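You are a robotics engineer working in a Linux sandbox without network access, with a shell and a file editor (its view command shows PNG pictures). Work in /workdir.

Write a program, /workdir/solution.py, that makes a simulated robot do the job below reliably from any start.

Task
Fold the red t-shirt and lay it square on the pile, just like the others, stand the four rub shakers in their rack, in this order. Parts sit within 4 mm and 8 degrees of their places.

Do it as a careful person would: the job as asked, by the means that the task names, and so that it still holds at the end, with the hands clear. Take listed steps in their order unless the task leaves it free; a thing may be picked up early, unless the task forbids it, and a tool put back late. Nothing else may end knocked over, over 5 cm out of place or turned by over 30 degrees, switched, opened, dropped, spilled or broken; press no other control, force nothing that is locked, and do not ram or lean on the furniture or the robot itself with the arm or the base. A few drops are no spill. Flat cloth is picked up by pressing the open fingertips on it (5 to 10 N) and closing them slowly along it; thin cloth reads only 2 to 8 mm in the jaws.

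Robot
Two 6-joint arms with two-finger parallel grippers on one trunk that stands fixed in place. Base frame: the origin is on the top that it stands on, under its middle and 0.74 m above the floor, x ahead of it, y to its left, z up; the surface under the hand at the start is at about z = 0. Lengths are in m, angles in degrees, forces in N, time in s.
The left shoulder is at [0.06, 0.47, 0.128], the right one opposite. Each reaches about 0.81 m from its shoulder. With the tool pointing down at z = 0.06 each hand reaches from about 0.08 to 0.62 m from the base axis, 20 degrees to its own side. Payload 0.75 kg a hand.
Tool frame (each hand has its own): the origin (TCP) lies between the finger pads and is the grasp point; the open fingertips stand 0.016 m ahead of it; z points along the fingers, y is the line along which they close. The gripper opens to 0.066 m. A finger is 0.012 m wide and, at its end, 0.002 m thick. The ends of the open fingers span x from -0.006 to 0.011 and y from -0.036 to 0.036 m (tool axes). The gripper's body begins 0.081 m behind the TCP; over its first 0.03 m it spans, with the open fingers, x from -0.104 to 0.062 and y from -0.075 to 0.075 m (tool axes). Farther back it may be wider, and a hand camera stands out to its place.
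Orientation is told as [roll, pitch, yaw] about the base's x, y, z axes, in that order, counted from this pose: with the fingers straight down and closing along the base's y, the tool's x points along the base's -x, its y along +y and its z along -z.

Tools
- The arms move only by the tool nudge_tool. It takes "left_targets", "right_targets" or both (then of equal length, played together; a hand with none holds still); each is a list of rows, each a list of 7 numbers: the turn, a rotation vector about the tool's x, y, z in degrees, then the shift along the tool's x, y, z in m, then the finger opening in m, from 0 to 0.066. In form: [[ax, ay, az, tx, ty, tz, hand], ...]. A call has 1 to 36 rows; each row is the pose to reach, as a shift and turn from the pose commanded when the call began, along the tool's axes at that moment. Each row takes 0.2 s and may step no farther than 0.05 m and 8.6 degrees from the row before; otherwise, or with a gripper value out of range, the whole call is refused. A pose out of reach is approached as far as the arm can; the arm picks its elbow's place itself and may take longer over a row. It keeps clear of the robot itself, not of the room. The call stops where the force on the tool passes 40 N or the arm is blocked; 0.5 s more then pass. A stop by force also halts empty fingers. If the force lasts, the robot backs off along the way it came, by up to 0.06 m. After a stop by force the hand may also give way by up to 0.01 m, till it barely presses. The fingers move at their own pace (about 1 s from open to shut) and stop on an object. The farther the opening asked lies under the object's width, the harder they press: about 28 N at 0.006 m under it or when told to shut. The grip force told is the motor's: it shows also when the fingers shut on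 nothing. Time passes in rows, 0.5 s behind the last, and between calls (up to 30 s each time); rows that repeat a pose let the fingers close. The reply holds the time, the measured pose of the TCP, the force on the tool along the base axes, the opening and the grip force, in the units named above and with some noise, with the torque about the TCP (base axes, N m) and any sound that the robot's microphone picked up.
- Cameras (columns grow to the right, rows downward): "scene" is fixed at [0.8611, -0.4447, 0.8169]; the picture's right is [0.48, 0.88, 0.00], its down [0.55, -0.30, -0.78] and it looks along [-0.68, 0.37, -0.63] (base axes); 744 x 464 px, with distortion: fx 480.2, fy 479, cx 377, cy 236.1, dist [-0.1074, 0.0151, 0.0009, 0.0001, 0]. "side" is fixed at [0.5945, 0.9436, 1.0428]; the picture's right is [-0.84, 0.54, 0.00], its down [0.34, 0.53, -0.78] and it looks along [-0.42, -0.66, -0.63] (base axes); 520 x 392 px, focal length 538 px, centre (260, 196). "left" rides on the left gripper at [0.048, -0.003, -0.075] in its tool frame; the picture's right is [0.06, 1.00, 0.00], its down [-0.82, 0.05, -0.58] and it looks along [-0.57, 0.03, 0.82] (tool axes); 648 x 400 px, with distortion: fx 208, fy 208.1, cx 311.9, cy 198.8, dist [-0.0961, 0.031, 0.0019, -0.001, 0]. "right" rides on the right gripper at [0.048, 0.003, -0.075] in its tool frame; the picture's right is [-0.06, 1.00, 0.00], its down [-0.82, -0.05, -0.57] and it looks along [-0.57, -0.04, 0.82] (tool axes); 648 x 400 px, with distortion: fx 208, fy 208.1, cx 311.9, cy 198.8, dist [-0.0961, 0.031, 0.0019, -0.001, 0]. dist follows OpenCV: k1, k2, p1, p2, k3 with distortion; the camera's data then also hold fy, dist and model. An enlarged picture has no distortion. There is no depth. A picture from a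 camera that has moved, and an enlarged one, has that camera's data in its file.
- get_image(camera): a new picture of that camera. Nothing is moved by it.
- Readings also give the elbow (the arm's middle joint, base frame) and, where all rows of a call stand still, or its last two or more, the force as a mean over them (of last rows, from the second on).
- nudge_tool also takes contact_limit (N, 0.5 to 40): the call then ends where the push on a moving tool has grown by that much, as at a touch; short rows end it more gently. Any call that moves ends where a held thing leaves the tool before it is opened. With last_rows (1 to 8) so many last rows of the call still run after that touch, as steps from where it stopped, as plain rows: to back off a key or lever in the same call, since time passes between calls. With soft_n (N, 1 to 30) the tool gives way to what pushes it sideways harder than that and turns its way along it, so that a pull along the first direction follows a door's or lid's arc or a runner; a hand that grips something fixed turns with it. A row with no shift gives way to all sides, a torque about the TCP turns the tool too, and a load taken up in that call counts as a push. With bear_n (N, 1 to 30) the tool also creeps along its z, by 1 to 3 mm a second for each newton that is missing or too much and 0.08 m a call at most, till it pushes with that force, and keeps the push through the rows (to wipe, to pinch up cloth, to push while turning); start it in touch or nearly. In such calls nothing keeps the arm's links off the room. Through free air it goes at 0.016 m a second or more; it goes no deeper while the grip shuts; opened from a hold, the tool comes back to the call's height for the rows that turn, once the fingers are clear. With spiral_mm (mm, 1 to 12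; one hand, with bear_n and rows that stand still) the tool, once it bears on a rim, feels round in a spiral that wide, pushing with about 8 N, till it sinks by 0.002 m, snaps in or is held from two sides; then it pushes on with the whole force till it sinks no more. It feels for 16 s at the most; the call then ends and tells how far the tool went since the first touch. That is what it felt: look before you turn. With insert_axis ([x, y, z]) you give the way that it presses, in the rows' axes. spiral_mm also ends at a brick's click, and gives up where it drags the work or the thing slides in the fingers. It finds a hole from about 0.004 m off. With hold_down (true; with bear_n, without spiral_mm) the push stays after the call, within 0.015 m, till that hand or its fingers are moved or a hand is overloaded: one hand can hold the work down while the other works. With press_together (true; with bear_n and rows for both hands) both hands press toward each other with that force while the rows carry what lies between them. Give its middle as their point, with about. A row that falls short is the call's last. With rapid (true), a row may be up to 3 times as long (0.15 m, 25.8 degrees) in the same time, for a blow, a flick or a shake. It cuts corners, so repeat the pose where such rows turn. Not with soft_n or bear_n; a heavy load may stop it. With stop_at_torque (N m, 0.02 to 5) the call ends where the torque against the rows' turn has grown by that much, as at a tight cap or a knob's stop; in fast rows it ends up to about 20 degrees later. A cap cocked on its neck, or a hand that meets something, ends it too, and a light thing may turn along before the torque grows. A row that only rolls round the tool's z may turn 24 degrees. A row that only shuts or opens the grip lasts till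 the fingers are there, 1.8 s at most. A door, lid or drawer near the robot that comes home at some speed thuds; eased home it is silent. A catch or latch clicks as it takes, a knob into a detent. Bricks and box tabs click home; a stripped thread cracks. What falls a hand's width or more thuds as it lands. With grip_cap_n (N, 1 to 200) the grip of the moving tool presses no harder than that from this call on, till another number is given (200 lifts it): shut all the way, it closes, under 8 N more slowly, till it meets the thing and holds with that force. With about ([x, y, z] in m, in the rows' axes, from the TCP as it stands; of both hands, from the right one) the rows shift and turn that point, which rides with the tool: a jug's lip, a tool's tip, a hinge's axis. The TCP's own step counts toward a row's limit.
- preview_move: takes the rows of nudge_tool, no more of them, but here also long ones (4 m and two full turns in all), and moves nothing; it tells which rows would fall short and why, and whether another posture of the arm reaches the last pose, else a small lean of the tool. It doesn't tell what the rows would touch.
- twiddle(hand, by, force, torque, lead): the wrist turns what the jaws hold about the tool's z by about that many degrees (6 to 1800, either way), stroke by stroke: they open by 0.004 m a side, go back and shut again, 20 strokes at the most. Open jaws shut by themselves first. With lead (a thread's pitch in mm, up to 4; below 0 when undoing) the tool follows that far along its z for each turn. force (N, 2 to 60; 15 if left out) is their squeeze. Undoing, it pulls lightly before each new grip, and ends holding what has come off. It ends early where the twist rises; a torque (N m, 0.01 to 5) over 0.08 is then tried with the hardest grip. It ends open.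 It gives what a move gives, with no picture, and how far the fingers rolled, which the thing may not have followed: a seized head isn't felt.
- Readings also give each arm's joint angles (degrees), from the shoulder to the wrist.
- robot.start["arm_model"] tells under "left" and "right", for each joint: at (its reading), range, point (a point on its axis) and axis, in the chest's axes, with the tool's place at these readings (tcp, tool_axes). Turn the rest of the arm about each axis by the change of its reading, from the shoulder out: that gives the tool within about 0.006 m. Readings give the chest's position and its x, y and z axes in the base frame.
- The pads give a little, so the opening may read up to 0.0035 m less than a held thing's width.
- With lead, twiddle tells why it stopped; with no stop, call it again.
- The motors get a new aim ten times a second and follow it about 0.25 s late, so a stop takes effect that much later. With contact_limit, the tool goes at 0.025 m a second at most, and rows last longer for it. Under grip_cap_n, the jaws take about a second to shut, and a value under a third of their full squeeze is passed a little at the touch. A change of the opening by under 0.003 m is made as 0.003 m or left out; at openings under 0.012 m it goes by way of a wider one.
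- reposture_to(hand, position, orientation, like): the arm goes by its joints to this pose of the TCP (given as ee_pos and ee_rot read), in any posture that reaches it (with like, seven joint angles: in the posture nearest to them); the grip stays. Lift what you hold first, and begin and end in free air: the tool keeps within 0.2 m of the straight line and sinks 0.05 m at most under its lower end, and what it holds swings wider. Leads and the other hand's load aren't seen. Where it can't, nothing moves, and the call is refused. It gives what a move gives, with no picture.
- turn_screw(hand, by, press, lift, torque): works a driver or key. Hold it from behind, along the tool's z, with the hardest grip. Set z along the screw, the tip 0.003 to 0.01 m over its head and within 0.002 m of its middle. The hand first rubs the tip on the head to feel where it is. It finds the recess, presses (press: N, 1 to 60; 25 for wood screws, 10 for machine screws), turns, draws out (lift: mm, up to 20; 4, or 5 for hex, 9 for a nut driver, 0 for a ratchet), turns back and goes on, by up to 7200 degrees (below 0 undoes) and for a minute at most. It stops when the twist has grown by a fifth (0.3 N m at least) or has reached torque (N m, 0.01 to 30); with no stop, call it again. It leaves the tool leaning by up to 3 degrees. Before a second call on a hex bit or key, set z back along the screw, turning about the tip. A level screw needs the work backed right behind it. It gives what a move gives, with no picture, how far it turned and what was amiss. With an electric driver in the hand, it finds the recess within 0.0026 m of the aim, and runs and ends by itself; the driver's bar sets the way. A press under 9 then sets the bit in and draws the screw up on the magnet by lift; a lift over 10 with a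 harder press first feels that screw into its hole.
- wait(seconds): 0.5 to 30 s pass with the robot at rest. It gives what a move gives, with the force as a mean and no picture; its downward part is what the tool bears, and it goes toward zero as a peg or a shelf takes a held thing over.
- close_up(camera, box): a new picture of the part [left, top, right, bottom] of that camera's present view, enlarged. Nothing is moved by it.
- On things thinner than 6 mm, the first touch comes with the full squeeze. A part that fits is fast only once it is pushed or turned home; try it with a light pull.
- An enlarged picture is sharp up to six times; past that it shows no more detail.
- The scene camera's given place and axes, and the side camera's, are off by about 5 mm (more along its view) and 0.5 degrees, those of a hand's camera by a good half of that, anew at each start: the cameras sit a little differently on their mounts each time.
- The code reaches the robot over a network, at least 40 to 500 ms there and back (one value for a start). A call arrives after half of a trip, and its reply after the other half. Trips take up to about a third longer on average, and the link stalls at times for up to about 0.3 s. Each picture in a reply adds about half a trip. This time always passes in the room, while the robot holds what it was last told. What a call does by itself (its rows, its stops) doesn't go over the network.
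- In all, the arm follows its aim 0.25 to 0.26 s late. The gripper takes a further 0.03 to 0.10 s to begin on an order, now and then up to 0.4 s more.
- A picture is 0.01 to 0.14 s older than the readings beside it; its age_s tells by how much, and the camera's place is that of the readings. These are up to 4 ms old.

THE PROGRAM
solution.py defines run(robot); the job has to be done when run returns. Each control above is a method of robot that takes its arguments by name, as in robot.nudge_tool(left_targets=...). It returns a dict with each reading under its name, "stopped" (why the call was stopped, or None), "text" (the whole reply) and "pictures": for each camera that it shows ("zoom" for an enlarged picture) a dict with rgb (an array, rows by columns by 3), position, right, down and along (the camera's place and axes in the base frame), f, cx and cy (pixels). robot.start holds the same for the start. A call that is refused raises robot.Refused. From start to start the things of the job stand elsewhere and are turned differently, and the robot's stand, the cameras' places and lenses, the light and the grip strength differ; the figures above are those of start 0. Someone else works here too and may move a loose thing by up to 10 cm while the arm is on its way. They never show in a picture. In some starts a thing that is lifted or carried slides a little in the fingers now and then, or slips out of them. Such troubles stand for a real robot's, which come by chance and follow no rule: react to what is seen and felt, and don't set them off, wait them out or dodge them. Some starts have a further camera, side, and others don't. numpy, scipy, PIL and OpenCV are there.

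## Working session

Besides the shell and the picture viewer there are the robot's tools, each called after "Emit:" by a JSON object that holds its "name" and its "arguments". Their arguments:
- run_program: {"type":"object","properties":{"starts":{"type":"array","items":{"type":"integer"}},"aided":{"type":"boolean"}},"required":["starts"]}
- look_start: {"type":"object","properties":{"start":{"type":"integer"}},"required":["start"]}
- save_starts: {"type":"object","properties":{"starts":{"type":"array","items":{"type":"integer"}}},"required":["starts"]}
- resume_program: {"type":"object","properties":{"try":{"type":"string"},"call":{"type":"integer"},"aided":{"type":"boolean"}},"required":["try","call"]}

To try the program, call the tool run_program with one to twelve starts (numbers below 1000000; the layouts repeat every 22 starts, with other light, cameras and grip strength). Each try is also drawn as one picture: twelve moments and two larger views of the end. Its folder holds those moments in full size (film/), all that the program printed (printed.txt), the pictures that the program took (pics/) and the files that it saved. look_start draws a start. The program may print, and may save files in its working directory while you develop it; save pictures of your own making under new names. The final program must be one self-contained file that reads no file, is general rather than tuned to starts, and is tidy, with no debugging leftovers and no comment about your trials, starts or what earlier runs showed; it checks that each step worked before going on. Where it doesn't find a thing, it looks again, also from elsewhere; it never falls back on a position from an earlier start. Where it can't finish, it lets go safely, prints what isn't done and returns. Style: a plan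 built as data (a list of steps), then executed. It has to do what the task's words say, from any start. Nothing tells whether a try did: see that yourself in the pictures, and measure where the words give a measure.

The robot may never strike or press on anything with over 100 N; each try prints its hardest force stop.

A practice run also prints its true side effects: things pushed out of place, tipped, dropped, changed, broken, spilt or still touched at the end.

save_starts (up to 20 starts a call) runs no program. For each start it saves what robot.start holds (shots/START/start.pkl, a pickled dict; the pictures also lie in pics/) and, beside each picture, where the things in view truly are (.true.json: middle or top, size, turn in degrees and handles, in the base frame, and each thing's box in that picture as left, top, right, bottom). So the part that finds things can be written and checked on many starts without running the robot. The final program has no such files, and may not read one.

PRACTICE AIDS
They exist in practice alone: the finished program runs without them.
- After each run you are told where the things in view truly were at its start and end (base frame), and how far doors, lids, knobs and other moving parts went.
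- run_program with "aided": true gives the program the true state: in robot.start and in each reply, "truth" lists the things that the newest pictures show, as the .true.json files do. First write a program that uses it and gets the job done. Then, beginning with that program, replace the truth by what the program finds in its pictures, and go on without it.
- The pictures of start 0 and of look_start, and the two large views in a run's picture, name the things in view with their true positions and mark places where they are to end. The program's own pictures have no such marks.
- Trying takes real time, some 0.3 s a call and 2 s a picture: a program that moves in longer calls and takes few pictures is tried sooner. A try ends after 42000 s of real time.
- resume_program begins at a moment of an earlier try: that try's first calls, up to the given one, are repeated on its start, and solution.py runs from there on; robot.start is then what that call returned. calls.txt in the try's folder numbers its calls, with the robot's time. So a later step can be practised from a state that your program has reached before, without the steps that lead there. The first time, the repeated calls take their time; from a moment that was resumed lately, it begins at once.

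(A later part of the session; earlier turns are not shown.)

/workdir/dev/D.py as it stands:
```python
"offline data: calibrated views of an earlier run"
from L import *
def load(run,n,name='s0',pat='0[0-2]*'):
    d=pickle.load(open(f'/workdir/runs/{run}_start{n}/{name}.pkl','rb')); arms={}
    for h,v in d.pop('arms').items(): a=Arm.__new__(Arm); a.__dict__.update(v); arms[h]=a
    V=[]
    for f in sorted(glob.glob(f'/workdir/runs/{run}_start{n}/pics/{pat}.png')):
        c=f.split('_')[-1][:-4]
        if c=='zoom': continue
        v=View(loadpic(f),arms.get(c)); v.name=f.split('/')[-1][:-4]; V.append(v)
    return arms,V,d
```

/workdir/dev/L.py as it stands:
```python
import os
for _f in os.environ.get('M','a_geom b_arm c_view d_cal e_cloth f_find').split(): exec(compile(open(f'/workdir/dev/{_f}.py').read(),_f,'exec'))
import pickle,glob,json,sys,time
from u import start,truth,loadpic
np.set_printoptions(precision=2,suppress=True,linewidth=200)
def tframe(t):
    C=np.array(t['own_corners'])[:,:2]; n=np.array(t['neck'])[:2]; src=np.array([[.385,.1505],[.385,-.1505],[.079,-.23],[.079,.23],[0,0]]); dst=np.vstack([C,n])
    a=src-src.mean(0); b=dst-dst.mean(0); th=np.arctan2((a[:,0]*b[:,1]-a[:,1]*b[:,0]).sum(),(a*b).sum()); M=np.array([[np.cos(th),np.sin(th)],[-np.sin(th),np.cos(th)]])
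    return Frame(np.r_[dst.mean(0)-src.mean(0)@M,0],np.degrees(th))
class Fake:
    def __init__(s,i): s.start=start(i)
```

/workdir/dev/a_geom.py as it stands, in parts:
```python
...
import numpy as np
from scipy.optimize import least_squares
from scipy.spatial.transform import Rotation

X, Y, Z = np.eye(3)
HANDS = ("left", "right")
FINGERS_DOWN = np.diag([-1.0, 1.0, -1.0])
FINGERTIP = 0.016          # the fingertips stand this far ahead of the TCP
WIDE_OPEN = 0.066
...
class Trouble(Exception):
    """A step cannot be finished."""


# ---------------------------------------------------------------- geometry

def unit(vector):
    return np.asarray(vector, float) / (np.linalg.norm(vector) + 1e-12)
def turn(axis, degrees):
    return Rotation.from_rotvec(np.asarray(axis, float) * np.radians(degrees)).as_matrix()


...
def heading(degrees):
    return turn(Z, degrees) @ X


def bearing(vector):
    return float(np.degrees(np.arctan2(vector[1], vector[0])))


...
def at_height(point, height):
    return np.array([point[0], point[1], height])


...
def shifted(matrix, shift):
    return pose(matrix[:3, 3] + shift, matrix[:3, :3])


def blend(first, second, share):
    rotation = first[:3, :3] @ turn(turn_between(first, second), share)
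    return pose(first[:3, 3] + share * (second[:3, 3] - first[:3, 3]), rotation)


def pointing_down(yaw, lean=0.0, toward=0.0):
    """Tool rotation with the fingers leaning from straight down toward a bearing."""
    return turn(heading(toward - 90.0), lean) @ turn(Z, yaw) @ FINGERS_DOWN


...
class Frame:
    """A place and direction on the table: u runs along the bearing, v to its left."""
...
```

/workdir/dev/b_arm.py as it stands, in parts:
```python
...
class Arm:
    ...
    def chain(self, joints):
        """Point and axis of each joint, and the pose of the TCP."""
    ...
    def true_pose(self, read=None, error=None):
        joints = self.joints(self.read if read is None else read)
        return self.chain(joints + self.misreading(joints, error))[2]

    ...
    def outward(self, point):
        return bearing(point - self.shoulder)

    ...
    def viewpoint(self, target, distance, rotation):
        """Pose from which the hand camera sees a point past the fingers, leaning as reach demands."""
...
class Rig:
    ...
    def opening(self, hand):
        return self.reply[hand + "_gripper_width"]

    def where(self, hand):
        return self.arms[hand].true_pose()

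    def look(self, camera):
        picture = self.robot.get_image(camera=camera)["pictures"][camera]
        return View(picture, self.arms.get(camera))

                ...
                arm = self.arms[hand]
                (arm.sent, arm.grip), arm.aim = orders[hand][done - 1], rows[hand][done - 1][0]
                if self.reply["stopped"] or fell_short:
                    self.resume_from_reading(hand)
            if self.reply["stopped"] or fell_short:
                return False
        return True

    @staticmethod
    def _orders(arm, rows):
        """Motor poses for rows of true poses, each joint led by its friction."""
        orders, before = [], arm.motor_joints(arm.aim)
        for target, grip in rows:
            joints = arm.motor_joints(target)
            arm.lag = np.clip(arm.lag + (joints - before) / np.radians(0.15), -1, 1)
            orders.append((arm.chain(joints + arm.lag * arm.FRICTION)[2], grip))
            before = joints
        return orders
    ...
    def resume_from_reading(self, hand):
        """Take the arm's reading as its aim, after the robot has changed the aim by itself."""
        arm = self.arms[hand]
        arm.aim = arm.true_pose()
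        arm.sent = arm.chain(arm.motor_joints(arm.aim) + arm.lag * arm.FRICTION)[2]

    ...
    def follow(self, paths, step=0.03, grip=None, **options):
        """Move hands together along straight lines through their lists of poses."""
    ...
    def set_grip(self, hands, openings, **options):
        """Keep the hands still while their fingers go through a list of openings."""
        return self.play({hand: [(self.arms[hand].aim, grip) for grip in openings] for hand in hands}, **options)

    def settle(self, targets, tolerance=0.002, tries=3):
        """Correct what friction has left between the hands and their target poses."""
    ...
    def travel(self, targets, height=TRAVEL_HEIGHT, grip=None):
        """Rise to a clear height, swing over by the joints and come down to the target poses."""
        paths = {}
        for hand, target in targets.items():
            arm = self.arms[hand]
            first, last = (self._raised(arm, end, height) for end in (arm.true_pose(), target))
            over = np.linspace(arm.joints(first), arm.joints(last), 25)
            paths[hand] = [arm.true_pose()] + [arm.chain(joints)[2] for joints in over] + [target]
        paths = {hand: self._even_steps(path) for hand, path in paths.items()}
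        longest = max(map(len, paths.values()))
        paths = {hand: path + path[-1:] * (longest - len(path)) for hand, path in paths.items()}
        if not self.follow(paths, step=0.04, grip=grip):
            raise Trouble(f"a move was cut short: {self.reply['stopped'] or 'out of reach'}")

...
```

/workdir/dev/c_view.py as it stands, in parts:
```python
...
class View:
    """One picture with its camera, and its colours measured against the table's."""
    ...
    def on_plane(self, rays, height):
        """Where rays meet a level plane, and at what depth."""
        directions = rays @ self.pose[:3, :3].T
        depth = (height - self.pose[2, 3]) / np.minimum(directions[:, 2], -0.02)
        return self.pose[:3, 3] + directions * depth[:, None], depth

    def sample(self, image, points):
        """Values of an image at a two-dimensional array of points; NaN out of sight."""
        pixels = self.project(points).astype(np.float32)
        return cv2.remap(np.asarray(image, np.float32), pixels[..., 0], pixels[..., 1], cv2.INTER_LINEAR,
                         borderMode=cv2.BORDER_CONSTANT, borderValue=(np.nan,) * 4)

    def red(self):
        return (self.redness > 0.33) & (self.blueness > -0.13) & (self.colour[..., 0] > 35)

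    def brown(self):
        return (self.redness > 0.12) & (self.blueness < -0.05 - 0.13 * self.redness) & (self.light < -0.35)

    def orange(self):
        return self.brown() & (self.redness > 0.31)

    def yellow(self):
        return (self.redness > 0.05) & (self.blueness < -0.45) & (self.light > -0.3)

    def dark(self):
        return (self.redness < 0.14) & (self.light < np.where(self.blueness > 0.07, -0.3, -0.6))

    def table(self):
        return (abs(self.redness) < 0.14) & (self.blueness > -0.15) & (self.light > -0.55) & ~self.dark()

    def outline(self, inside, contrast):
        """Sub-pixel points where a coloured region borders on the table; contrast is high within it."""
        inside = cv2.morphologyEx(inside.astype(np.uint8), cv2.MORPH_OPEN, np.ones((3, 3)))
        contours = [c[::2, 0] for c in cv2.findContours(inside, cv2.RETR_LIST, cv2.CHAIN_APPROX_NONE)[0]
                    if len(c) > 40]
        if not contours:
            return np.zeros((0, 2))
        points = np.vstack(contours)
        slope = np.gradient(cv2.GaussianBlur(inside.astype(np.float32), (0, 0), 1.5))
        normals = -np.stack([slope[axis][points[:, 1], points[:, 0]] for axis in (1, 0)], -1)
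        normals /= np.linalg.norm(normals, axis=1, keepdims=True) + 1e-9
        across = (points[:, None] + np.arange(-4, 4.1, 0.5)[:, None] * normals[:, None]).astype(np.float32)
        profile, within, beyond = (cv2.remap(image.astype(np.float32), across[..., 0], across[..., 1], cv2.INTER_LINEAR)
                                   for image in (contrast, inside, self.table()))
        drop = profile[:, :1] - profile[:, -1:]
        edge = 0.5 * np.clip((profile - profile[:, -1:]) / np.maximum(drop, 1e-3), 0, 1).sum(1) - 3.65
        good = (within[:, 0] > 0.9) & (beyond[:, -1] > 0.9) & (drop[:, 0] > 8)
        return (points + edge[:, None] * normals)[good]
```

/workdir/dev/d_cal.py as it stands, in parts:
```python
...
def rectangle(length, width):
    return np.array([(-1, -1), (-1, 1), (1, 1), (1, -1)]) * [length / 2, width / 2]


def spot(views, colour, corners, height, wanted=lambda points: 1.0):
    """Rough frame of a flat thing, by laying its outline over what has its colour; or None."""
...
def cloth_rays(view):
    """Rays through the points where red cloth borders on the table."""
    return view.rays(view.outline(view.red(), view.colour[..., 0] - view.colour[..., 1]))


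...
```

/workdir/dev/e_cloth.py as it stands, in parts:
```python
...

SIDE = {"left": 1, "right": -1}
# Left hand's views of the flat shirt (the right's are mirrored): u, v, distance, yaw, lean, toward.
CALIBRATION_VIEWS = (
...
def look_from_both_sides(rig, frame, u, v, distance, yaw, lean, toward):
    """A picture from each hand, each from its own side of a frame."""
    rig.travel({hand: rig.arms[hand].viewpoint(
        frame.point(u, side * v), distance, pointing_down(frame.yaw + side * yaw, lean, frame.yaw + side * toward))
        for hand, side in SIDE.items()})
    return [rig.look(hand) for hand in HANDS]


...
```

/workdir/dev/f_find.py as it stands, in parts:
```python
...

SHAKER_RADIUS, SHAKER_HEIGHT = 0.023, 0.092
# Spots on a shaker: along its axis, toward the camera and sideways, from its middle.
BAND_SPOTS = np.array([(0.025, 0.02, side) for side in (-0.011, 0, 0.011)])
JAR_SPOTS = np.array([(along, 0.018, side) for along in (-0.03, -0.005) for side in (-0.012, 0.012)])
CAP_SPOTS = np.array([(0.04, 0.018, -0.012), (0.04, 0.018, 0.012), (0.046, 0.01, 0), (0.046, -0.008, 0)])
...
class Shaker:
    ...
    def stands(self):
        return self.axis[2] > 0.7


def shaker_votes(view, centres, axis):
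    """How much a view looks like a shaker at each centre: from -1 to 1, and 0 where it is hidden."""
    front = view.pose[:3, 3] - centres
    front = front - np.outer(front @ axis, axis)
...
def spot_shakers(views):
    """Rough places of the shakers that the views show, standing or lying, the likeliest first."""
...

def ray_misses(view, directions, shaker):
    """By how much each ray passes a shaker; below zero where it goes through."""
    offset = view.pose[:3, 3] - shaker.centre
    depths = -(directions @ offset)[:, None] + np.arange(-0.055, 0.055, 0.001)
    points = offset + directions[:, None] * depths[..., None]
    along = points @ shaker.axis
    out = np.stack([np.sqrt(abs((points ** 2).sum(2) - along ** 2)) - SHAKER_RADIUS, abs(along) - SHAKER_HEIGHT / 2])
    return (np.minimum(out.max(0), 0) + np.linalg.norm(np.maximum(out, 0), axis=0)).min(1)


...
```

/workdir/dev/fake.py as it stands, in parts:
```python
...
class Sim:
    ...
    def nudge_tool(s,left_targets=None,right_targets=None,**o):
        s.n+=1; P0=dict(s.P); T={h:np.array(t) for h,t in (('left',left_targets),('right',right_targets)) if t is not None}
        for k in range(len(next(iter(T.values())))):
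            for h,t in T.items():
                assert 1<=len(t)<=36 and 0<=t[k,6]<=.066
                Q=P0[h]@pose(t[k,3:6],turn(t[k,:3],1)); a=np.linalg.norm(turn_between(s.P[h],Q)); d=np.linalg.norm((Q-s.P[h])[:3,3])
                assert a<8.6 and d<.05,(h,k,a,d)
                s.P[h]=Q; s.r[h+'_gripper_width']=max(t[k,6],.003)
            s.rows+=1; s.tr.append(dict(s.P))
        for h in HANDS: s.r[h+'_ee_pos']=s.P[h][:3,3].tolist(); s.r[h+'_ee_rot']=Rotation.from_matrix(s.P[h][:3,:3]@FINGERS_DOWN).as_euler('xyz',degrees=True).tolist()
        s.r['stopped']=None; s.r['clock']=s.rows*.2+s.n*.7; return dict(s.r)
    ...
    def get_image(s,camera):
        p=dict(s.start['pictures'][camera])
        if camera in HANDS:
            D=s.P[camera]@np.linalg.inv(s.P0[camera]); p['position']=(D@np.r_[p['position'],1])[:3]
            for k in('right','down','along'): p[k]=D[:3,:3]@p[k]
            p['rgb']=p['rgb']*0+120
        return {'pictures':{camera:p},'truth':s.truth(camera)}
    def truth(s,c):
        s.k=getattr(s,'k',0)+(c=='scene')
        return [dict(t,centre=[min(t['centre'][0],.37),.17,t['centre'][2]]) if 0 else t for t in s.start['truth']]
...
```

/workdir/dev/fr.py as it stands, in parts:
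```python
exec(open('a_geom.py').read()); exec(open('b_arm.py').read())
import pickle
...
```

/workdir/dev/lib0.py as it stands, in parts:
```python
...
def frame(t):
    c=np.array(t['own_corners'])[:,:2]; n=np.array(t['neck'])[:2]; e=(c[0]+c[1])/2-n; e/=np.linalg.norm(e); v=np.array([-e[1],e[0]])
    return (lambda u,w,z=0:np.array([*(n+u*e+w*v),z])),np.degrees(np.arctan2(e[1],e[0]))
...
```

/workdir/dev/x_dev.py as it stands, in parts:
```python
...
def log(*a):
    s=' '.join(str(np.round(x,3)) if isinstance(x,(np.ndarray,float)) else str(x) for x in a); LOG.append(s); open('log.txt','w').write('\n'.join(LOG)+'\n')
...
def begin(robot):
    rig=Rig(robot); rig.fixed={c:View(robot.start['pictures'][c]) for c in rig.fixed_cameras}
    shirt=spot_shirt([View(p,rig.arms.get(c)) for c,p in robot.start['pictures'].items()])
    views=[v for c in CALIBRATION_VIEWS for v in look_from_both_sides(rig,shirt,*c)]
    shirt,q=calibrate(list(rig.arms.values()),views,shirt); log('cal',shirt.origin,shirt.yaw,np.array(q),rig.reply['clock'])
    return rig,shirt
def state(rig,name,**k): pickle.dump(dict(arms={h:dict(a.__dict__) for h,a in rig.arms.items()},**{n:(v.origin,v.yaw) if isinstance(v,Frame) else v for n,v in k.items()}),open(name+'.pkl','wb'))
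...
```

```bash
cd /workdir/dev; python3 - <<'E'
s=open('f_find.py').read()
a=s.index('def ray_misses')
s=s[:a]+'''def solid_distance(excess):
    """Signed distance from a solid, given by how much points pass its bounds along each of its axes."""
    return np.minimum(excess.max(0), 0) + np.linalg.norm(np.maximum(excess, 0), axis=0)


def to_cylinder(points, radius=SHAKER_RADIUS, height=SHAKER_HEIGHT):
    return solid_distance(np.stack([np.hypot(points[..., 0], points[..., 1]) - radius, abs(points[..., 2]) - height / 2]))


def to_rack(points):
    plate = abs(points - RACK_FLOOR / 2 * Z) - [RACK_SIDE / 2, RACK_SIDE / 2, RACK_FLOOR / 2]
    ring = np.concatenate([abs(points[..., :2]) - RING_PITCH / 2, points[..., 2:] - RACK_TOP / 2], -1)
    return np.minimum(solid_distance(np.moveaxis(plate, -1, 0)), to_cylinder(ring, RING_RADIUS, RACK_TOP))


def fit_solid(view, pixels, distance_to, place, spreads, axis=Z, reach=0.015):
    """Shift a solid, and turn it about an axis, till the rays through its outline's pixels graze it.

    Returns its pose and the pixels that fit. The spreads say how far each shift and the turn may go.
    """
    rays = view.rays(pixels) @ view.pose[:3, :3].T
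    rays /= np.linalg.norm(rays, axis=1, keepdims=True)
    eye, change, fitted = view.pose[:3, 3], np.zeros(4), place
    prior = np.diag(1 / np.square(spreads))
    for share in (1, 0.6, 0.4, 0.25, 0.16, 0.1, 0.07, 0.07, 0.07):
        depths = rays @ (fitted[:3, 3] - eye)
        points = eye + rays[:, None] * (depths[:, None] + np.arange(-0.1, 0.1, 0.001))[..., None]
        local = (points - fitted[:3, 3]) @ fitted[:3, :3]
        local = local[np.arange(len(rays)), distance_to(local).argmin(1)]
        misses = distance_to(local) + EDGE_BIAS * depths / view.focal[0]
        normals = np.stack([distance_to(local + 5e-4 * way) - distance_to(local - 5e-4 * way) for way in (X, Y, Z)], -1)
        normals = normals @ fitted[:3, :3].T
        normals -= (normals * rays).sum(1, keepdims=True) * rays
        normals /= np.linalg.norm(normals, axis=1, keepdims=True) + 1e-9
        slopes = np.c_[normals, np.radians(np.cross(local @ fitted[:3, :3].T, normals) @ axis)]
        weights = 0.05 / (share * reach) ** 2 * np.maximum(1 - (misses / (2 * share * reach)) ** 2, 0) ** 2
        weighted = slopes * weights[:, None]
        change += np.linalg.solve(weighted.T @ slopes + prior, weighted.T @ misses - prior @ change)
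        fitted = pose(place[:3, 3] + change[:3], turn(axis, change[3]) @ place[:3, :3])
        near = abs(misses) < 3 * reach
        pixels, rays, misses = pixels[near], rays[near], misses[near]
    return fitted, pixels[abs(misses) < 0.1 * reach]


def fit_shaker(view, guess):
    """Exact place of a shaker from its outline in a close view; None if too little of that shows."""
    pixels = view.outline(view.dark() | view.brown(), -view.colour[..., 0] - view.colour[..., 2], view.table() | view.red())
    place, fitting = fit_solid(view, pixels, to_cylinder, guess.pose, [0.02, 0.02, 0.004, 15])
    cap = guess.centre + 0.4 * SHAKER_HEIGHT * guess.axis
    shown = len(fitting) * np.linalg.norm(cap - view.pose[:3, 3]) / (np.pi * SHAKER_RADIUS * view.focal[0])
    fit_shaker.shown = shown
    return Shaker(place[:3, 3], place[:3, 2]) if shown > 0.3 else None


def fit_rack(view, guess):
    """Exact frame of the rack from its outline in a close view; None if too little of that shows."""
    pixels = view.outline(view.brown(), -view.colour[..., 2], view.table())
    place, fitting = fit_solid(view, pixels, to_rack, pose(guess.origin, turn(Z, guess.yaw)), [0.015, 0.015, 0.003, 8])
    rack = Frame(place[:3, 3], bearing(place[:3, 0]))
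    seen = abs(rack.local(view.on_plane(view.rays(fitting), RACK_FLOOR)[0]))
    fit_rack.shown = ((seen[:, 0] > seen[:, 1]).sum(), (seen[:, 0] < seen[:, 1]).sum())
    return rack if min((seen[:, 0] > seen[:, 1]).sum(), (seen[:, 0] < seen[:, 1]).sum()) >= 10 else None
'''
s=s.replace('''        return self.axis[2] > 0.7
''','''        return self.axis[2] > 0.7

    @property
    def pose(self):
        return pose(self.centre, np.eye(3) if self.stands else turn(Z, bearing(self.axis)) @ turn(Y, 90))
''').replace('''SHAKER_RADIUS, SHAKER_HEIGHT = 0.023, 0.092
''','''SHAKER_RADIUS, SHAKER_HEIGHT = 0.023, 0.092
RACK_SIDE, RACK_FLOOR, RACK_TOP, RING_PITCH, RING_RADIUS = 0.156, 0.012, 0.028, 0.08, 0.031
EDGE_BIAS = 0.7            # pixels by which blur eats into a dark thing's outline
''')
open('f_find.py','w').write(s)
s=open('c_view.py').read()
s=s.replace("def outline(self, inside, contrast):","def outline(self, inside, contrast, outside):").replace("where a coloured region borders on the table; contrast is high within it","where one region borders on another; the contrast is high inside").replace("(contrast, inside, self.table())","(contrast, inside, outside)")
open('c_view.py','w').write(s)
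s=open('d_cal.py').read()
s=s.replace("view.colour[..., 0] - view.colour[..., 1]))","view.colour[..., 0] - view.colour[..., 1], view.table()))")
open('d_cal.py','w').write(s)
s=open('a_geom.py').read().replace("from scipy.optimize import least_squares\n",""); open('a_geom.py','w').write(s)
E
cat > t14.py <<'E'
from D import *
data=[];rk=[]
for n in (1,3,5,6,8,9,12,13,16,20):
    arms,V,d=load('012',n,pat='*'); V=[v for v in V if v.arm]; T=[v.arm.true_pose(v.told@np.linalg.inv(v.arm.mount)) for v in V]
    t=[t for t in truth(n) if t['name']=='display rack'][0]; r0=Frame(at_height(t['centre'],0)+d['off'],0)
    for i in range(1,len(V)):
        if T[i][2,3]<.075 and T[i-1][2,3]>.11 and T[i][2,2]<-.99: data.append((n,V[i-1],V[i],T[i]))
    R=[v for v in V[22:] if v.arm is arms['right']][:9]; out=[]
    for v,t in zip(V,T):
        if v in R:
            f=fit_rack(v,r0); out.append('%.2f:'%t[2,3]+(str(np.r_[(f.origin-r0.origin)*1000,f.yaw].round(1)) if f else '-')+str(min(fit_rack.shown)))
    print(n,' '.join(' '.join(out[:3]+out[4:7]).split()))
for b in (.4,.8,1.2):
  EDGE_BIAS=b; res=[]; t0=time.time()
  for n,h,v,T in data:
    g=Shaker(at_height(T[:3,3],.046),Z); a=fit_shaker(h,g); qa=fit_shaker.shown; c=fit_shaker(v,a or g); R=T[:3,:3]
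    if a and c: res.append(np.r_[(a.centre-g.centre)@R*1000,(c.centre-a.centre)@R*1000,qa,fit_shaker.shown])
    elif b==.4: print(n,h.name,qa,fit_shaker.shown)
  res=np.array(res); print(b,len(res),np.median(res,0),1.5*np.median(abs(res-np.median(res,0)),0),res[:,6].min(),(time.time()-t0)/len(data)/2)
E
python3 -W ignore t14.py
```

```text
1 0.33:[-2.7 -0.5 0.9 0.5]41 0.23:[-1.2 -1.1 0.3 0.1]39 0.23:[-1.4 -0.4 1.4 0.1]58 0.07:[3.9 0.8 1.1 0.3]20 0.11:[ 0.1 2.5 2.9 -1.6]10 0.14:[ 2. 0.2 1.7 -1.8]25
3 0.33:[-4.3 -0.5 1.1 0.3]46 0.23:[-3. -1.2 0.6 0.1]40 0.23:[-2.8 3.4 1.4 -0.1]56 0.06:[ 0.9 -1. 2. -0. ]51 0.11:[ 1. 0.4 4.7 -0.3]95 0.15:[3.4 0.4 5.3 0.4]84
5 0.33:[-2.9 -0.1 0.5 0.3]35 0.23:[-1.5 -0.8 -0.3 -0. ]31 0.23:[-1.7 -0.2 1.1 0. ]63 0.06:[ 0.7 -1.4 3.5 -0.9]45 0.11:-0 0.14:[-3.1 -4.7 0.7 -4.7]21
6 0.33:[ 1.1 -0.3 0.5 0.9]40 0.23:[ 2.8 -0.5 0. 0.8]33 0.23:[3. 0.9 2.2 1.1]59 0.13:[5.1 4.4 3.8 0.7]71 0.07:[6.7 2.9 3.7 0.2]40 0.11:-0
8 0.33:[ 2.7 -0.8 0.4 1. ]35 0.24:[ 4.2 -1.4 0. 0.6]46 0.23:[5.2 0.7 2.3 0.5]72 0.13:[ 5.3 -4.9 1.9 0.1]58 0.07:[ 7.4 -5.7 -0.3 -0.3]37 0.11:[ 6.3 -2. 0.3 -0.2]21
9 0.33:[-1. -0.2 0.5 0.8]38 0.23:[0.6 0.3 0.8 0.7]46 0.23:[0.5 2.5 3.2 0.6]66 0.07:[1.8 1.1 1.9 0.1]60 0.11:-3 0.15:-0
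12 0.33:[-2.4 -0.1 0.5 0.1]36 0.23:[-1.5 -0.8 0.2 -0.2]42 0.23:[-0.9 -0.3 0.8 0. ]54 0.07:[-0.3 -1.6 3.3 -0.3]88 0.11:-0 0.13:[ 6.2 6.6 3.7 -3. ]56
13 0.33:[ 1. -1.6 0.2 0.4]42 0.23:[ 2.1 -0.9 0.7 0.5]46 0.23:[ 2.7 -0.6 0.8 0.6]54 0.06:[ 1.3 -2.4 1.3 -0.3]55 0.11:[5.3 0. 2.4 0.4]55 0.15:[ 15.3 -10.9 2.9 -0.2]76
16 0.33:[-2.9 -1.5 0.7 0.3]39 0.23:[-1.7 -1.6 -0. -0. ]46 0.23:[-1.2 -0.7 1.2 0.1]52 0.07:-0 0.11:-0 0.14:[ 2.1 1.5 1.5 -1.6]12
20 0.34:[-7.1 -1.5 0.7 -0.3]43 0.23:[-5.2 -1.3 0.9 -0.6]44 0.23:[-5.6 -0.8 1.1 -0.4]49 0.07:-9 0.11:[-1.9 0.9 4. -0.6]97 0.14:[-1.7 0.8 5. -0.5]92
0.4 53 [ 0.45 -0.48 -0.81  0.61 -0.12 -0.96  0.75  0.73] [1.91 0.89 1.14 1.91 0.44 0.95 0.09 0.13] 0.5592822730874436 0.08645182960438279
0.8 53 [ 0.45 -0.48 -0.81  0.61 -0.12 -0.96  0.75  0.73] [1.91 0.89 1.14 1.91 0.44 0.95 0.09 0.13] 0.5592822730874436 0.0993752659491773
1.2 53 [ 0.45 -0.48 -0.81  0.61 -0.12 -0.96  0.75  0.73] [1.91 0.89 1.14 1.91 0.44 0.95 0.09 0.13] 0.5592822730874436 0.07386737049750562
```

```bash
cd /workdir/dev; python3 - <<'E'
s=open('f_find.py').read()
s=s.replace('''    pixels = view.outline(view.dark() | view.brown(), -view.colour[..., 0] - view.colour[..., 2], view.table() | view.red())
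''','''    pixels = np.vstack([view.outline(view.dark(), -view.colour[..., 0], ~view.dark()),
                        view.outline(view.orange(), -view.colour[..., 2], view.table())])
''')
open('f_find.py','w').write(s)
s=open('e_cloth.py').read()
s=s.replace('SIDE = {"left": 1, "right": -1}\n','')
open('e_cloth.py','w').write(s)
s=open('a_geom.py').read()
s=s.replace('HANDS = ("left", "right")\n','HANDS = ("left", "right")\nSIDE = {"left": 1, "right": -1}\n')
open('a_geom.py','w').write(s)
s=open('b_arm.py').read()
s=s.replace('''    @staticmethod
    def _raised(''','''    def rest(self, *hands):
        """Take hands up and back, each in front of its own shoulder."""
        self.travel({hand: pose(at_height(self.arms[hand].shoulder + 0.25 * X, 0.3), FINGERS_DOWN) for hand in hands},
                    grip=WIDE_OPEN)

    @staticmethod
    def _raised(''').replace('_even_steps','even_steps')
open('b_arm.py','w').write(s)
E
cat > g_shake.py <<'E'


# ---------------------------------------------------------------- what stands on the table

PILE_OUTLINE = rectangle(0.199, 0.18)
PILE_HEIGHT = 0.06
RINGS = rectangle(RING_PITCH, RING_PITCH)[[3, 0, 2, 1]]
# Left hand's views of its half of the table (the right's are mirrored): x, y, distance, yaw, lean, toward.
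SURVEY_VIEWS = ((0.12, 0.26, 0.40, -90, 0, 0), (0.25, 0.47, 0.40, 0, 0, 0),
                (0.20, 0.45, 0.36, 0, 20, 180), (0.36, 0.35, 0.45, 0, 0, 0))
FURTHER_VIEWS = ((0.34, 0.10, 0.40, -30, 20, -60), (0.10, 0.66, 0.38, 90, 0, 0), (0.00, 0.28, 0.36, -90, 20, -120),
                 (0.42, 0.52, 0.36, 0, 20, 20))
BASE = Frame(np.zeros(3), 0.0)


class Table:
    """Where the things of the job were last seen."""

    def __init__(self, rig):
        self.rig = rig
        self.pile = self.rack = None
        self.loose = []              # shakers that are not in the rack
        self.filled = []             # rings that hold one

    def survey(self):
        """Find the pile, the rack and all shakers, looking further afield if one of them is missing."""
        views = []
        for stations in (SURVEY_VIEWS, FURTHER_VIEWS):
            views += [view for station in stations for view in look_from_both_sides(self.rig, BASE, *station)]
            views += [self.rig.look(camera) for camera in self.rig.fixed_cameras]
            self.pile = self.pile or spot_pile(views)
            self.rack = spot(views, View.brown, rectangle(RACK_SIDE, RACK_SIDE), RACK_FLOOR) or self.rack
            wanted = len(RINGS) - len(self.filled)
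            self.loose = [shaker for shaker in spot_shakers(views) if not self.is_racked(shaker)][:wanted]
            if self.pile and self.rack and len(self.loose) == wanted:
                return
        if not (self.pile and self.rack and self.loose):
            raise Trouble("the pile, the rack or the shakers cannot be found")

    def ring(self, index):
        return self.rack.point(*RINGS[index], RACK_FLOOR + self.rack.origin[2])

    def is_racked(self, shaker):
        return any(np.linalg.norm((shaker.centre - self.ring(index))[:2]) < 0.04 for index in self.filled)

    def obstacles(self, but=None):
        """Upright cylinders that cover what stands on the table: rows of x, y, radius and top."""
        rows = [(*arm.shoulder[:2], radius, top) for arm in self.rig.arms.values()
                for radius, top in ((0.105, 0.02), (0.07, 0.2))]
        rows += [(0.0, 0.0, 0.05, 1.0)]
        rows += [(*self.pile.point(*corner)[:2], 0.068, 0.095) for corner in PILE_OUTLINE / 2]
        rows += [(*self.ring(index)[:2], 0.05, RACK_TOP) for index in range(len(RINGS))]
        rows += [(*self.ring(index)[:2], SHAKER_RADIUS, RACK_FLOOR + SHAKER_HEIGHT) for index in self.filled]
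        rows += [(*shaker.centre[:2], *((SHAKER_RADIUS, SHAKER_HEIGHT) if shaker.stands else (0.05, 0.046)))
                 for shaker in self.loose if shaker is not but]
        return np.array(rows)

    def free_spots(self, arm, near, but, allowed=lambda spot: True):
        """Bare places within an arm's easy reach, the nearest to a point first."""
        obstacles = self.obstacles(but)
        spots = [np.array([x, y, 0.0]) for x in np.arange(-0.03, 0.46, 0.025) for y in np.arange(-0.65, 0.66, 0.025)]
        spots = [spot for spot in spots if 0.18 < arm.distance(spot) < 0.54 and allowed(spot)
                 and (np.linalg.norm(spot[:2] - obstacles[:, :2], axis=1) - obstacles[:, 2]).min() > 0.065]
        return sorted(spots, key=lambda spot: np.linalg.norm((spot - near)[:2]))[:60]


def spot_pile(views):
    """Rough frame of the pile, which is red and lies round a yellow flame; or None."""
    grid = np.stack(np.meshgrid(np.arange(0.0, 0.6, 0.006), np.arange(-0.7, 0.7, 0.006), [PILE_HEIGHT]), -1)[:, :, 0]
    votes = cv2.blur(sum(np.nan_to_num(view.sample(view.yellow(), grid)) for view in views), (5, 5))
    flame = grid.reshape(-1, 3)[votes.argmax()]
    if votes.max() < 0.5:
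        return None
    return spot(views, lambda view: view.red() | view.yellow(), PILE_OUTLINE, PILE_HEIGHT - 0.01,
                lambda points: np.linalg.norm((points - flame)[..., :2], axis=-1) < 0.16)


# ---------------------------------------------------------------- handling shakers

GRIP_HEIGHT = 0.066        # of the TCP over a shaker's foot
STAND_OFF = 0.065          # from the last look to the grasp
UPRIGHT_LEANS = (0, -12, 12, -24, 24)
LYING_LEANS = (-45, 45, -55, 55, -65, 65, -73, 73)
# Points that bound the open hand and the wrist, in the tool's frame.
HAND_POINTS = np.array([(x, side * y, z) for side in (-1, 1) for x, y, z in (
    (0, 0.036, 0.016), (0, 0.044, -0.01), (0, 0.058, -0.045), (0, 0.075, -0.081), (0.04, 0.075, -0.081),
    (0.07, 0.02, -0.07), (-0.104, 0.03, -0.081), (-0.05, 0.03, -0.081),
    (0.035, 0.035, -0.14), (-0.035, 0.035, -0.14), (0.035, 0.035, -0.21), (-0.035, 0.035, -0.21))])


def clearance(target, obstacles):
    """Room between the open hand and the obstacles or the table."""
    points = HAND_POINTS @ target[:3, :3].T + target[:3, 3]
    beside = np.linalg.norm(points[:, None, :2] - obstacles[:, :2], axis=2) - obstacles[:, 2]
    return min(np.maximum(beside, points[:, 2:] - obstacles[:, 3]).min(), points[:, 2].min() + 0.005)


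def standing_at(foot):
    return Shaker(foot + SHAKER_HEIGHT / 2 * Z, Z)


def grasp_pose(shaker, roll, lean):
    """Tool pose round a shaker: rolled about its axis, and leaning from it about the line of the fingers."""
    return shaker.pose @ pose((GRIP_HEIGHT - SHAKER_HEIGHT / 2) * Z, pointing_down(roll) @ turn(Y, lean))


def backed_off(target):
    return shifted(target, -STAND_OFF * target[:3, 2])


def grasps(arm, shaker, leans, obstacles):
    """The rolls and leans within reach that leave the hand some room, the best first."""
    options = []
    for roll in arm.outward(shaker.centre) + np.arange(-150, 151, 10) if shaker.stands else (0, 180):
        for lean in leans:
            target = grasp_pose(shaker, roll, lean)
            room = min(clearance(target, obstacles), clearance(backed_off(target), obstacles))
            if room > -0.002 and all(map(arm.reaches, (target, backed_off(target), shifted(target, 0.11 * Z)))):
                strain = 1e-4 * abs(lean) + 0.002 * abs(arm.joints(target)[5])
                options.append((min(room, 0.022) - strain, roll, lean))
    return [option[1:] for option in sorted(options, reverse=True)]


def carrying_path(arm, start, end, obstacles, lowest):
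    """Poses that swing a held shaker round the arm's base, no higher than the things on the way demand."""
    shares = np.linspace(0, 1, 25)
    ends = [place[:3, 3] for place in (start, end)]
    bearings = np.interp(shares, [0, 1], [arm.outward(point) for point in ends])
    distances = np.interp(shares, [0, 1], [arm.distance(point) for point in ends])
    low = obstacles[obstacles[:, 3] < 0.12]
    path = []
    for joints, angle, distance in zip(np.linspace(arm.joints(start), arm.joints(end), len(shares)), bearings, distances):
        point = arm.shoulder + distance * heading(angle)
        gaps = np.linalg.norm(point[:2] - low[:, :2], axis=1) - low[:, 2]
        foot = max(lowest, (low[:, 3] + 0.025 - 3 * np.maximum(gaps - 0.055, 0)).max())
        swung = arm.chain(joints)[2]
        path.append(pose(at_height(point, GRIP_HEIGHT + foot), turn(Z, angle - arm.outward(swung[:3, 3])) @ swung[:3, :3]))
    return path


class Mishap(Exception):
    """A shaker is not where it was meant to be; the table has to be looked over again."""


class ShakerWork:
    """Moves shakers out of the way, from arm to arm and into the rack."""

    ATTEMPTS = 7

    def __init__(self, rig, table):
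        self.rig, self.table = rig, table

    def clear(self, in_the_way):
        """Stand every shaker that is in the way somewhere else."""
        def next_move():
            for shaker in self.table.loose:
                if in_the_way(shaker.centre, 0.0) or not shaker.stands:
                    hand = self._nearer_hand(shaker.centre)
                    spots = self.table.free_spots(self.rig.arms[hand], shaker.centre, shaker,
                                                  lambda spot: not in_the_way(spot, 0.015))
                    self._move(hand, shaker, spots)
                    return False
            return True
        self._persist(next_move, 2 * self.ATTEMPTS)

    def rack_one(self):
        """Stand one more shaker in the rack, passing it from arm to arm by way of the table if need be."""
        def next_move():
            hand = self._nearer_hand(self.table.rack.origin)
            arm = self.rig.arms[hand]
            shaker = min(self.table.loose, key=lambda loose: arm.distance(loose.centre))
            if shaker.stands and arm.distance(shaker.centre) < 0.56:
                return self._move_to_rack(hand, shaker)
            helper = self._nearer_hand(shaker.centre)
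            self.rig.rest(*HANDS)
            near = shaker.centre if helper == hand else np.array([0.24, 0.0, 0.0])
            self._move(helper, shaker, self.table.free_spots(self.rig.arms[helper], near, shaker))
            self.rig.rest(helper)
            return False
        self._persist(next_move, self.ATTEMPTS)

    def _persist(self, next_move, attempts):
        for _ in range(attempts):
            try:
                if not self.table.loose:
                    raise Mishap("a shaker is missing")
                if next_move():
                    return
            except Mishap as mishap:
                print(f"{mishap}; looking again")
                self.rig.set_grip(HANDS, [WIDE_OPEN])
                self.rig.rest(*HANDS)
                self.table.survey()
        raise Trouble("a shaker could not be brought to its place")

    def _nearer_hand(self, point):
        return min(HANDS, key=lambda hand: self.rig.arms[hand].distance(point))

    def _move(self, hand, shaker, spots):
        place = self._fetch(hand, shaker, spots)
        self._set_down(hand, shaker, *place)

    def _move_to_rack(self, hand, shaker):
        """True once the shaker is seen to stand in a ring."""
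        rig, table = self.rig, self.table
        self._measure_rack(hand)
        ring = next(index for index in range(len(RINGS)) if index not in table.filled)
        goal, roll, lean = self._fetch(hand, shaker, [table.ring(ring)])
        seat = grasp_pose(goal, roll, lean)
        if not self._insert(hand, seat):
            rig.follow({hand: [shifted(seat, 0.05 * Z)]}, step=0.015)
            arm, obstacles = rig.arms[hand], table.obstacles(shaker)
            place = self._first_place(arm, table.free_spots(arm, goal.centre, shaker), lean, obstacles)
            self._carry(hand, grasp_pose(*place), obstacles, 0.04)
            self._set_down(hand, shaker, *place)
            return False
        seen = self._let_go(hand, goal)
        if np.linalg.norm((seen.centre - goal.centre)[:2]) > 0.009 or seen.centre[2] > goal.centre[2] + 0.009:
            raise Mishap("a shaker does not sit in its ring")
        table.loose = [loose for loose in table.loose if loose is not shaker]
        table.filled.append(ring)
        return True

    def _measure_rack(self, hand):
        rig, table = self.rig, self.table
        for distance in (0.3, 0.215):
            rig.travel({hand: rig.arms[hand].viewpoint(table.rack.point(-0.02, 0, RACK_FLOOR), distance,
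                                                       pointing_down(table.rack.yaw))}, grip=WIDE_OPEN)
            table.rack, known = fit_rack(rig.look(hand), table.rack), table.rack
            if not table.rack:
                table.rack = known
                raise Mishap("the rack is not where it was")

    @staticmethod
    def _first_place(arm, feet, lean, obstacles):
        """The first of some places where a shaker held with this lean can be stood, with the grasp there."""
        for goal in map(standing_at, feet):
            for roll, _ in grasps(arm, goal, [lean], obstacles):
                return goal, roll, lean
        return None

    def _fetch(self, hand, shaker, feet):
        """Pick a shaker up and bring it over the first of some places that suits; returns that place."""
        rig, arm, obstacles = self.rig, self.rig.arms[hand], self.table.obstacles(shaker)
        for _ in range(4):
            leans = UPRIGHT_LEANS if shaker.stands else LYING_LEANS
            options = ((grasp, self._first_place(arm, feet, grasp[1], obstacles))
                       for grasp in grasps(arm, shaker, leans, obstacles))
            grasp, place = next((option for option in options if option[1]), (None, None))
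            if not place:
                raise Mishap("a shaker cannot be got at")
            rig.travel({hand: backed_off(grasp_pose(shaker, *grasp))}, grip=WIDE_OPEN)
            seen = fit_shaker(rig.look(hand), shaker)
            if not seen:
                raise Mishap("a shaker is not where it was")
            moved = np.linalg.norm(seen.centre - shaker.centre)
            shaker.centre, shaker.axis = seen.centre, seen.axis
            if moved < 0.012:
                break
        target = grasp_pose(shaker, *grasp)
        rig.follow({hand: [blend(backed_off(target), target, 0.25), target]}, step=0.012)
        rig.settle({hand: target}, tolerance=0.0015)
        rig.set_grip([hand], [0.0])
        self._carry(hand, grasp_pose(*place), obstacles, 0.03 if shaker.stands else 0.11)
        return place

    def _carry(self, hand, end, obstacles, lowest):
        rig = self.rig
        self._check_hold(hand)
        start = rig.where(hand)
        path = carrying_path(rig.arms[hand], start, end, obstacles, lowest)
        path = rig.even_steps([start, *path, shifted(end, 0.04 * Z)])
        arrived = rig.follow({hand: path}, step=0.03)
        self._check_hold(hand)
        if not arrived:
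            rig.follow({hand: [path[-1]]}, step=0.02)

    def _check_hold(self, hand):
        if not 0.036 < self.rig.opening(hand) < 0.051:
            raise Mishap("the hand has no hold of its shaker")

    def _lower(self, hand, target):
        """Go down gently to a pose or till something is touched; returns how far above the pose that is."""
        self.rig.follow({hand: [target]}, step=0.003, contact_limit=7)
        self._check_hold(hand)
        return self.rig.where(hand)[2, 3] - target[2, 3]

    def _insert(self, hand, seat):
        """Lower a held shaker into a ring, feeling for the opening if it meets the rim."""
        rig = self.rig
        entry = shifted(seat, (RACK_TOP - RACK_FLOOR + 0.007) * Z)
        if self._lower(hand, entry) < 0.003:
            rig.settle({hand: entry}, tolerance=0.0012)
            if self._lower(hand, shifted(seat, -0.004 * Z)) < 0.011:
                return True
        rig.set_grip([hand], [0.0] * 10, bear_n=6, spiral_mm=6, insert_axis=(-rig.arms[hand].read[2, :3]).tolist())
        self._check_hold(hand)
        return rig.where(hand)[2, 3] - seat[2, 3] < 0.007

    def _set_down(self, hand, shaker, goal, roll, lean):
        self._lower(hand, shifted(grasp_pose(goal, roll, lean), -0.007 * Z))
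        seen = self._let_go(hand, goal)
        shaker.centre, shaker.axis = seen.centre, seen.axis

    def _let_go(self, hand, goal):
        """Open, back away and see that the shaker stands where it was put."""
        rig = self.rig
        rig.resume_from_reading(hand)
        rig.set_grip([hand], [WIDE_OPEN])
        rig.follow({hand: [backed_off(rig.where(hand))]}, step=0.02)
        seen = fit_shaker(rig.look(hand), goal)
        if not seen:
            raise Mishap("a shaker does not stand where it was put")
        return seen
E
cat > x7.py <<'E'
def spy(cls,name,f):
    old=getattr(cls,name)
    def new(*a,**k):
        r=old(*a,**k); f(r,*a); return r
    setattr(cls,name,new)
def tsh(rig,p):
    T=[t for t in rig.robot.get_image(camera='scene').get('truth',[]) if t['name']=='rub shaker']
    return min(T,key=lambda t:np.linalg.norm(np.array(t['centre'])-p)) if T else None
def print(*a): log('PRINT',*a)
mm=lambda v:(np.asarray(v)*1000).round(1).tolist()
def run(robot):
    rig,shirt=begin(robot); table=Table(rig); work=ShakerWork(rig,table); state(rig,'s0',shirt=shirt)
    _fs,_fr=fit_shaker,fit_rack
    def fs(v,g): r=_fs(v,g); log(' fit',r and mm(r.centre-g.centre),round(_fs.shown if hasattr(_fs,'shown') else globals()['fit_shaker'].shown,2),g.stands); return r
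    def fr(v,g): r=_fr(v,g); log(' rack',r and (mm(r.origin-g.origin),round(r.yaw,1)),[int(x) for x in globals()['fit_rack'].shown]); return r
    globals().update(fit_shaker=fs,fit_rack=fr)
    spy(Table,'survey',lambda r,t:log('survey',[(mm(s.centre)[:2],s.stands,round(float(s.vote),1)) for s in t.loose],mm(t.rack.origin),t.rack.yaw,mm(t.pile.origin),t.pile.yaw,rig.reply['clock']))
    spy(ShakerWork,'_lower',lambda r,w,h,t:log(' lower',mm(rig.where(h)[:3,3]-t[:3,3]),str(rig.reply['stopped'])[:30]))
    spy(ShakerWork,'_insert',lambda r,w,h,t:log(' insert',r,mm(rig.where(h)[:3,3]-t[:3,3])))
    def held(r,w,h,*a):
        P=rig.where(h); rig.look(h); T=rig.robot.get_image(camera='scene').get('truth',[]); t=min([t for t in T if t['name']=='rub shaker'],key=lambda t:np.linalg.norm(np.array(t['centre'])-P[:3,3]),default=None)
        log('carried',h,rig.opening(h),t and (mm(t['centre']-P[:3,3]),t['tilt']),rig.reply['clock'])
    spy(ShakerWork,'_carry',held)
    spy(Rig,'follow',lambda r,g,*a:r or log('  stop',str(g.reply['stopped'])[:150],[k for k in g.reply if 'reach' in k],[mm(g.where(h)[:3,3]) for h in a[0]]))
    try:
        table.survey()
        for i in range(4): work.rack_one()
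    except Trouble as e: log('TROUBLE',e)
    rig.rest(*HANDS)
E
sed -i "s/e_cloth f_find'/e_cloth f_find g_shake'/" L.py
cat > t15.py <<'E'
from D import *
for n in (1,3,5,6,8,9,12,13,16,20):
    arms,V,d=load('012',n,pat='0[0-3]*'); V=[v for v in V if not v.arm and v.name[:3]=='000']+[v for v in V if v.arm and v.name[:3]!='000'][12:20]
    T=truth(n); p=spot_pile(V); r=spot(V,View.brown,rectangle(.156,.156),.012); t=max([t for t in T if t['name'].startswith('folded')],key=lambda t:t['centre'][2]); k=[t for t in T if t['name']=='display rack'][0]
    print(n,p and ((p.origin-t['centre']-d['off'])[:2]*1000,p.yaw-t['yaw']+90),r and ((r.origin-k['centre']-d['off'])[:2]*1000,r.yaw))
E
unset M; python3 -W ignore t15.py; python3 -W ignore t14.py | tail -1
```

```text
1 (array([ 8.63, -2.9 ]), np.float64(-1.0)) (array([7.63, 3.1 ]), np.float64(0.0))
3 (array([ 8.01, -2.16]), np.float64(-5.0)) (array([ 2.01, -2.16]), np.float64(0.0))
5 (array([6.34, 2.69]), np.float64(-7.0)) (array([-1.66,  3.69]), np.float64(0.0))
6 (array([-0.58,  1.88]), np.float64(5.0)) (array([4.42, 8.88]), np.float64(0.0))
8 (array([5.37, 1.47]), np.float64(-4.0)) (array([ 4.37, -3.53]), np.float64(0.0))
9 (array([0.4, 4.2]), np.float64(2.0)) (array([-5.6, 12.2]), np.float64(0.0))
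12 (array([10.4 , -6.66]), np.float64(-4.0)) (array([6.4 , 5.34]), np.float64(6.0))
13 (array([6.48, 5.63]), np.float64(2.0)) (array([7.48, 8.63]), np.float64(0.0))
16 (array([10.22, -5.28]), np.float64(-2.0)) (array([-0.78, -9.28]), np.float64(0.0))
20 (array([6.8 , 7.99]), np.float64(-5.0)) (array([-7.2 , 10.99]), np.float64(0.0))
1.2 53 [ 0.28 -0.47 -0.58  1.98 -0.13 -1.38  0.74  0.7 ] [1.8  0.85 1.1  4.07 0.51 1.64 0.08 0.12] 0.6192103591970434 0.10655483659708274
```

```bash
cd /workdir/dev; ./mk a_geom.py b_arm.py c_view.py d_cal.py e_cloth.py f_find.py g_shake.py x_dev.py x7.py; sed -i "s/max(t\[k,6\],.003)/t[k,6] or getattr(s,'held',.003)/" fake.py; cat > t6.py <<'E'
from fake import *
src=open('/workdir/solution.py').read(); os.chdir('/tmp/w')
for i in map(int,sys.argv[1:]):
    g={'__name__':'__main__'}; exec(compile(src,'sol','exec'),g); g['cloth_rays']=lambda v:np.array([[0,0,1.]])
    def fs(v,s): return s
    def fr(v,s): return s
    fs.shown=1; fr.shown=(1,1); g['fit_shaker']=fs; g['fit_rack']=fr; T=truth(i); F=g['Frame']
    def sh(v):
        S=[g['Shaker'](np.array(t['centre']),Z) for t in T if t['name']=='rub shaker']
        if os.environ.get('LIE'): S[i%4].centre[2]=.023; S[i%4].axis=heading(i*77)
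        for s in S: s.vote=1
        return S
    g['spot_shakers']=sh; t=max([t for t in T if t['name'].startswith('folded')],key=lambda t:t['centre'][2]); g['spot_pile']=lambda v:F(at_height(t['centre'],0),t['yaw']-90)
    old=g['spot']; k=[t for t in T if t['name']=='display rack'][0]; g['spot']=lambda v,c,*a:F(at_height(k['centre'],0),0) if c==g['View'].brown else old(v,c,*a)
    r=Sim(i); r.held=.045; t0=time.time(); fs.__dict__; 
    class K(dict):
        def __getitem__(s,k): return {'fit_shaker':fs,'fit_rack':fr}.get(k) or dict.__getitem__(s,k)
    src2=None; g['globals']=lambda:type('G',(),{'update':staticmethod(g.update),'__getitem__':lambda s,k:fs if k=='fit_shaker' else fr})()
    g['run'](r); print(i,r.n,r.rows,round(time.time()-t0),'min sep',min(np.linalg.norm((t['left']-t['right'])[:3,3]) for t in r.tr[150:]).round(3),[l for l in g['LOG'] if 'PRINT' in l or 'TROUBLE' in l][:2])
E
python3 -W ignore t6.py 1 3 20 12; LIE=1 python3 -W ignore t6.py 0 1 2 3 4 5 6 7 8 9
```

```text
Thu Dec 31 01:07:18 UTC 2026
1 96 632 5 min sep 0.483 []
3 90 605 4 min sep 0.484 []
20 90 635 5 min sep 0.49 []
12 90 608 6 min sep 0.487 []
0 87 609 4 min sep 0.486 []
1 89 546 4 min sep 0.514 ['PRINT a shaker cannot be got at; looking again', 'PRINT a shaker cannot be got at; looking again']
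2 60 419 4 min sep 0.515 ['PRINT a shaker cannot be got at; looking again', 'PRINT a shaker cannot be got at; looking again']
3 93 630 4 min sep 0.484 []
4 60 422 5 min sep 0.518 ['PRINT a shaker cannot be got at; looking again', 'PRINT a shaker cannot be got at; looking again']
5 91 644 5 min sep 0.485 []
6 91 650 4 min sep 0.481 []
7 91 664 4 min sep 0.488 ['PRINT a shaker cannot be got at; looking again']
8 109 667 5 min sep 0.514 ['PRINT a shaker cannot be got at; looking again', 'PRINT a shaker cannot be got at; looking again']
9 108 711 4 min sep 0.49 []
```

```bash
cd /workdir/dev; python3 - <<'E'
s=open('g_shake.py').read()
a=s.index('    @staticmethod\n    def _first_place'); b=s.index('            rig.travel({hand: backed_off(grasp_pose(shaker, *grasp))}')
s=s[:a]+'''    def _fetch(self, hand, shaker, feet):
        """Pick a shaker up and bring it over the first of some places that suits; returns that place."""
        rig, arm, obstacles = self.rig, self.rig.arms[hand], self.table.obstacles(shaker)
        for _ in range(4):
            grasp, place = plan_move(arm, shaker, feet, obstacles)
'''+s[b:]
s=s.replace('''class Mishap(Exception):
    """A shaker is not where it was meant to be; the table has to be looked over again."""


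''','')
s=s.replace('''def carrying_path(''','''def first_place(arm, goals, lean, obstacles):
    """The first of some goals that a shaker held with this lean can be put at, with the grasp there; or None."""
    return next(((goal, roll, lean) for goal in goals for roll, _ in grasps(arm, goal, [lean], obstacles)), None)


def plan_move(arm, shaker, feet, obstacles):
    """A grasp, and the place that it leads to. A lying shaker that cannot be stood up
    from where it lies is laid in the open first, with its cap away from the arm."""
    lying = (Shaker(foot + SHAKER_RADIUS * Z, heading(arm.outward(foot))) for foot in feet)
    ways = [(UPRIGHT_LEANS if shaker.stands else LYING_LEANS, [standing_at(foot) for foot in feet[:30]])]
    if not shaker.stands:
        ways.append((CROSSWISE_LEANS, [goal for goal in lying if grasps(arm, goal, LYING_LEANS[:2], obstacles)]))
    for leans, goals in ways:
        for grasp in grasps(arm, shaker, leans, obstacles):
            place = first_place(arm, goals, grasp[1], obstacles)
            if place:
                return grasp, place
    raise Mishap("a shaker cannot be got at")


def carrying_path(''')
s=s.replace("LYING_LEANS = (-45, 45, -55, 55, -65, 65, -73, 73)\n","LYING_LEANS = (-45, 45, -55, 55, -65, 65, -73, 73)\nCROSSWISE_LEANS = (-90, 90, -78, 78, -105, 105, -120, 120)\n")
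s=s.replace("place = self._first_place(arm, table.free_spots(arm, goal.centre, shaker), lean, obstacles)","place = first_place(arm, map(standing_at, table.free_spots(arm, goal.centre, shaker)), lean, obstacles)")
s=s.replace("[:60]","[:120]")
open('g_shake.py','w').write(s)
s=open('a_geom.py').read()
s=s.replace('''    """A step cannot be finished."""
''','''    """A step cannot be finished."""


class Mishap(Trouble):
    """Something is not as expected, but a fresh look and another try may put it right."""
''')
open('a_geom.py','w').write(s)
E
./mk a_geom.py b_arm.py c_view.py d_cal.py e_cloth.py f_find.py g_shake.py x_dev.py x7.py; LIE=1 python3 -W ignore t6.py 1 2 4 7 8 10 11 12 13 14
```

```text
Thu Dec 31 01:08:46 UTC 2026
1 89 546 5 min sep 0.514 ['PRINT a shaker cannot be got at; looking again', 'PRINT a shaker cannot be got at; looking again']
2 60 419 6 min sep 0.515 ['PRINT a shaker cannot be got at; looking again', 'PRINT a shaker cannot be got at; looking again']
4 118 834 6 min sep 0.484 []
7 91 664 5 min sep 0.488 ['PRINT a shaker cannot be got at; looking again']
8 102 712 4 min sep 0.488 []
10 105 705 6 min sep 0.49 []
11 108 714 4 min sep 0.488 []
12 93 635 4 min sep 0.487 []
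13 107 748 5 min sep 0.489 []
14 87 611 3 min sep 0.487 []
```

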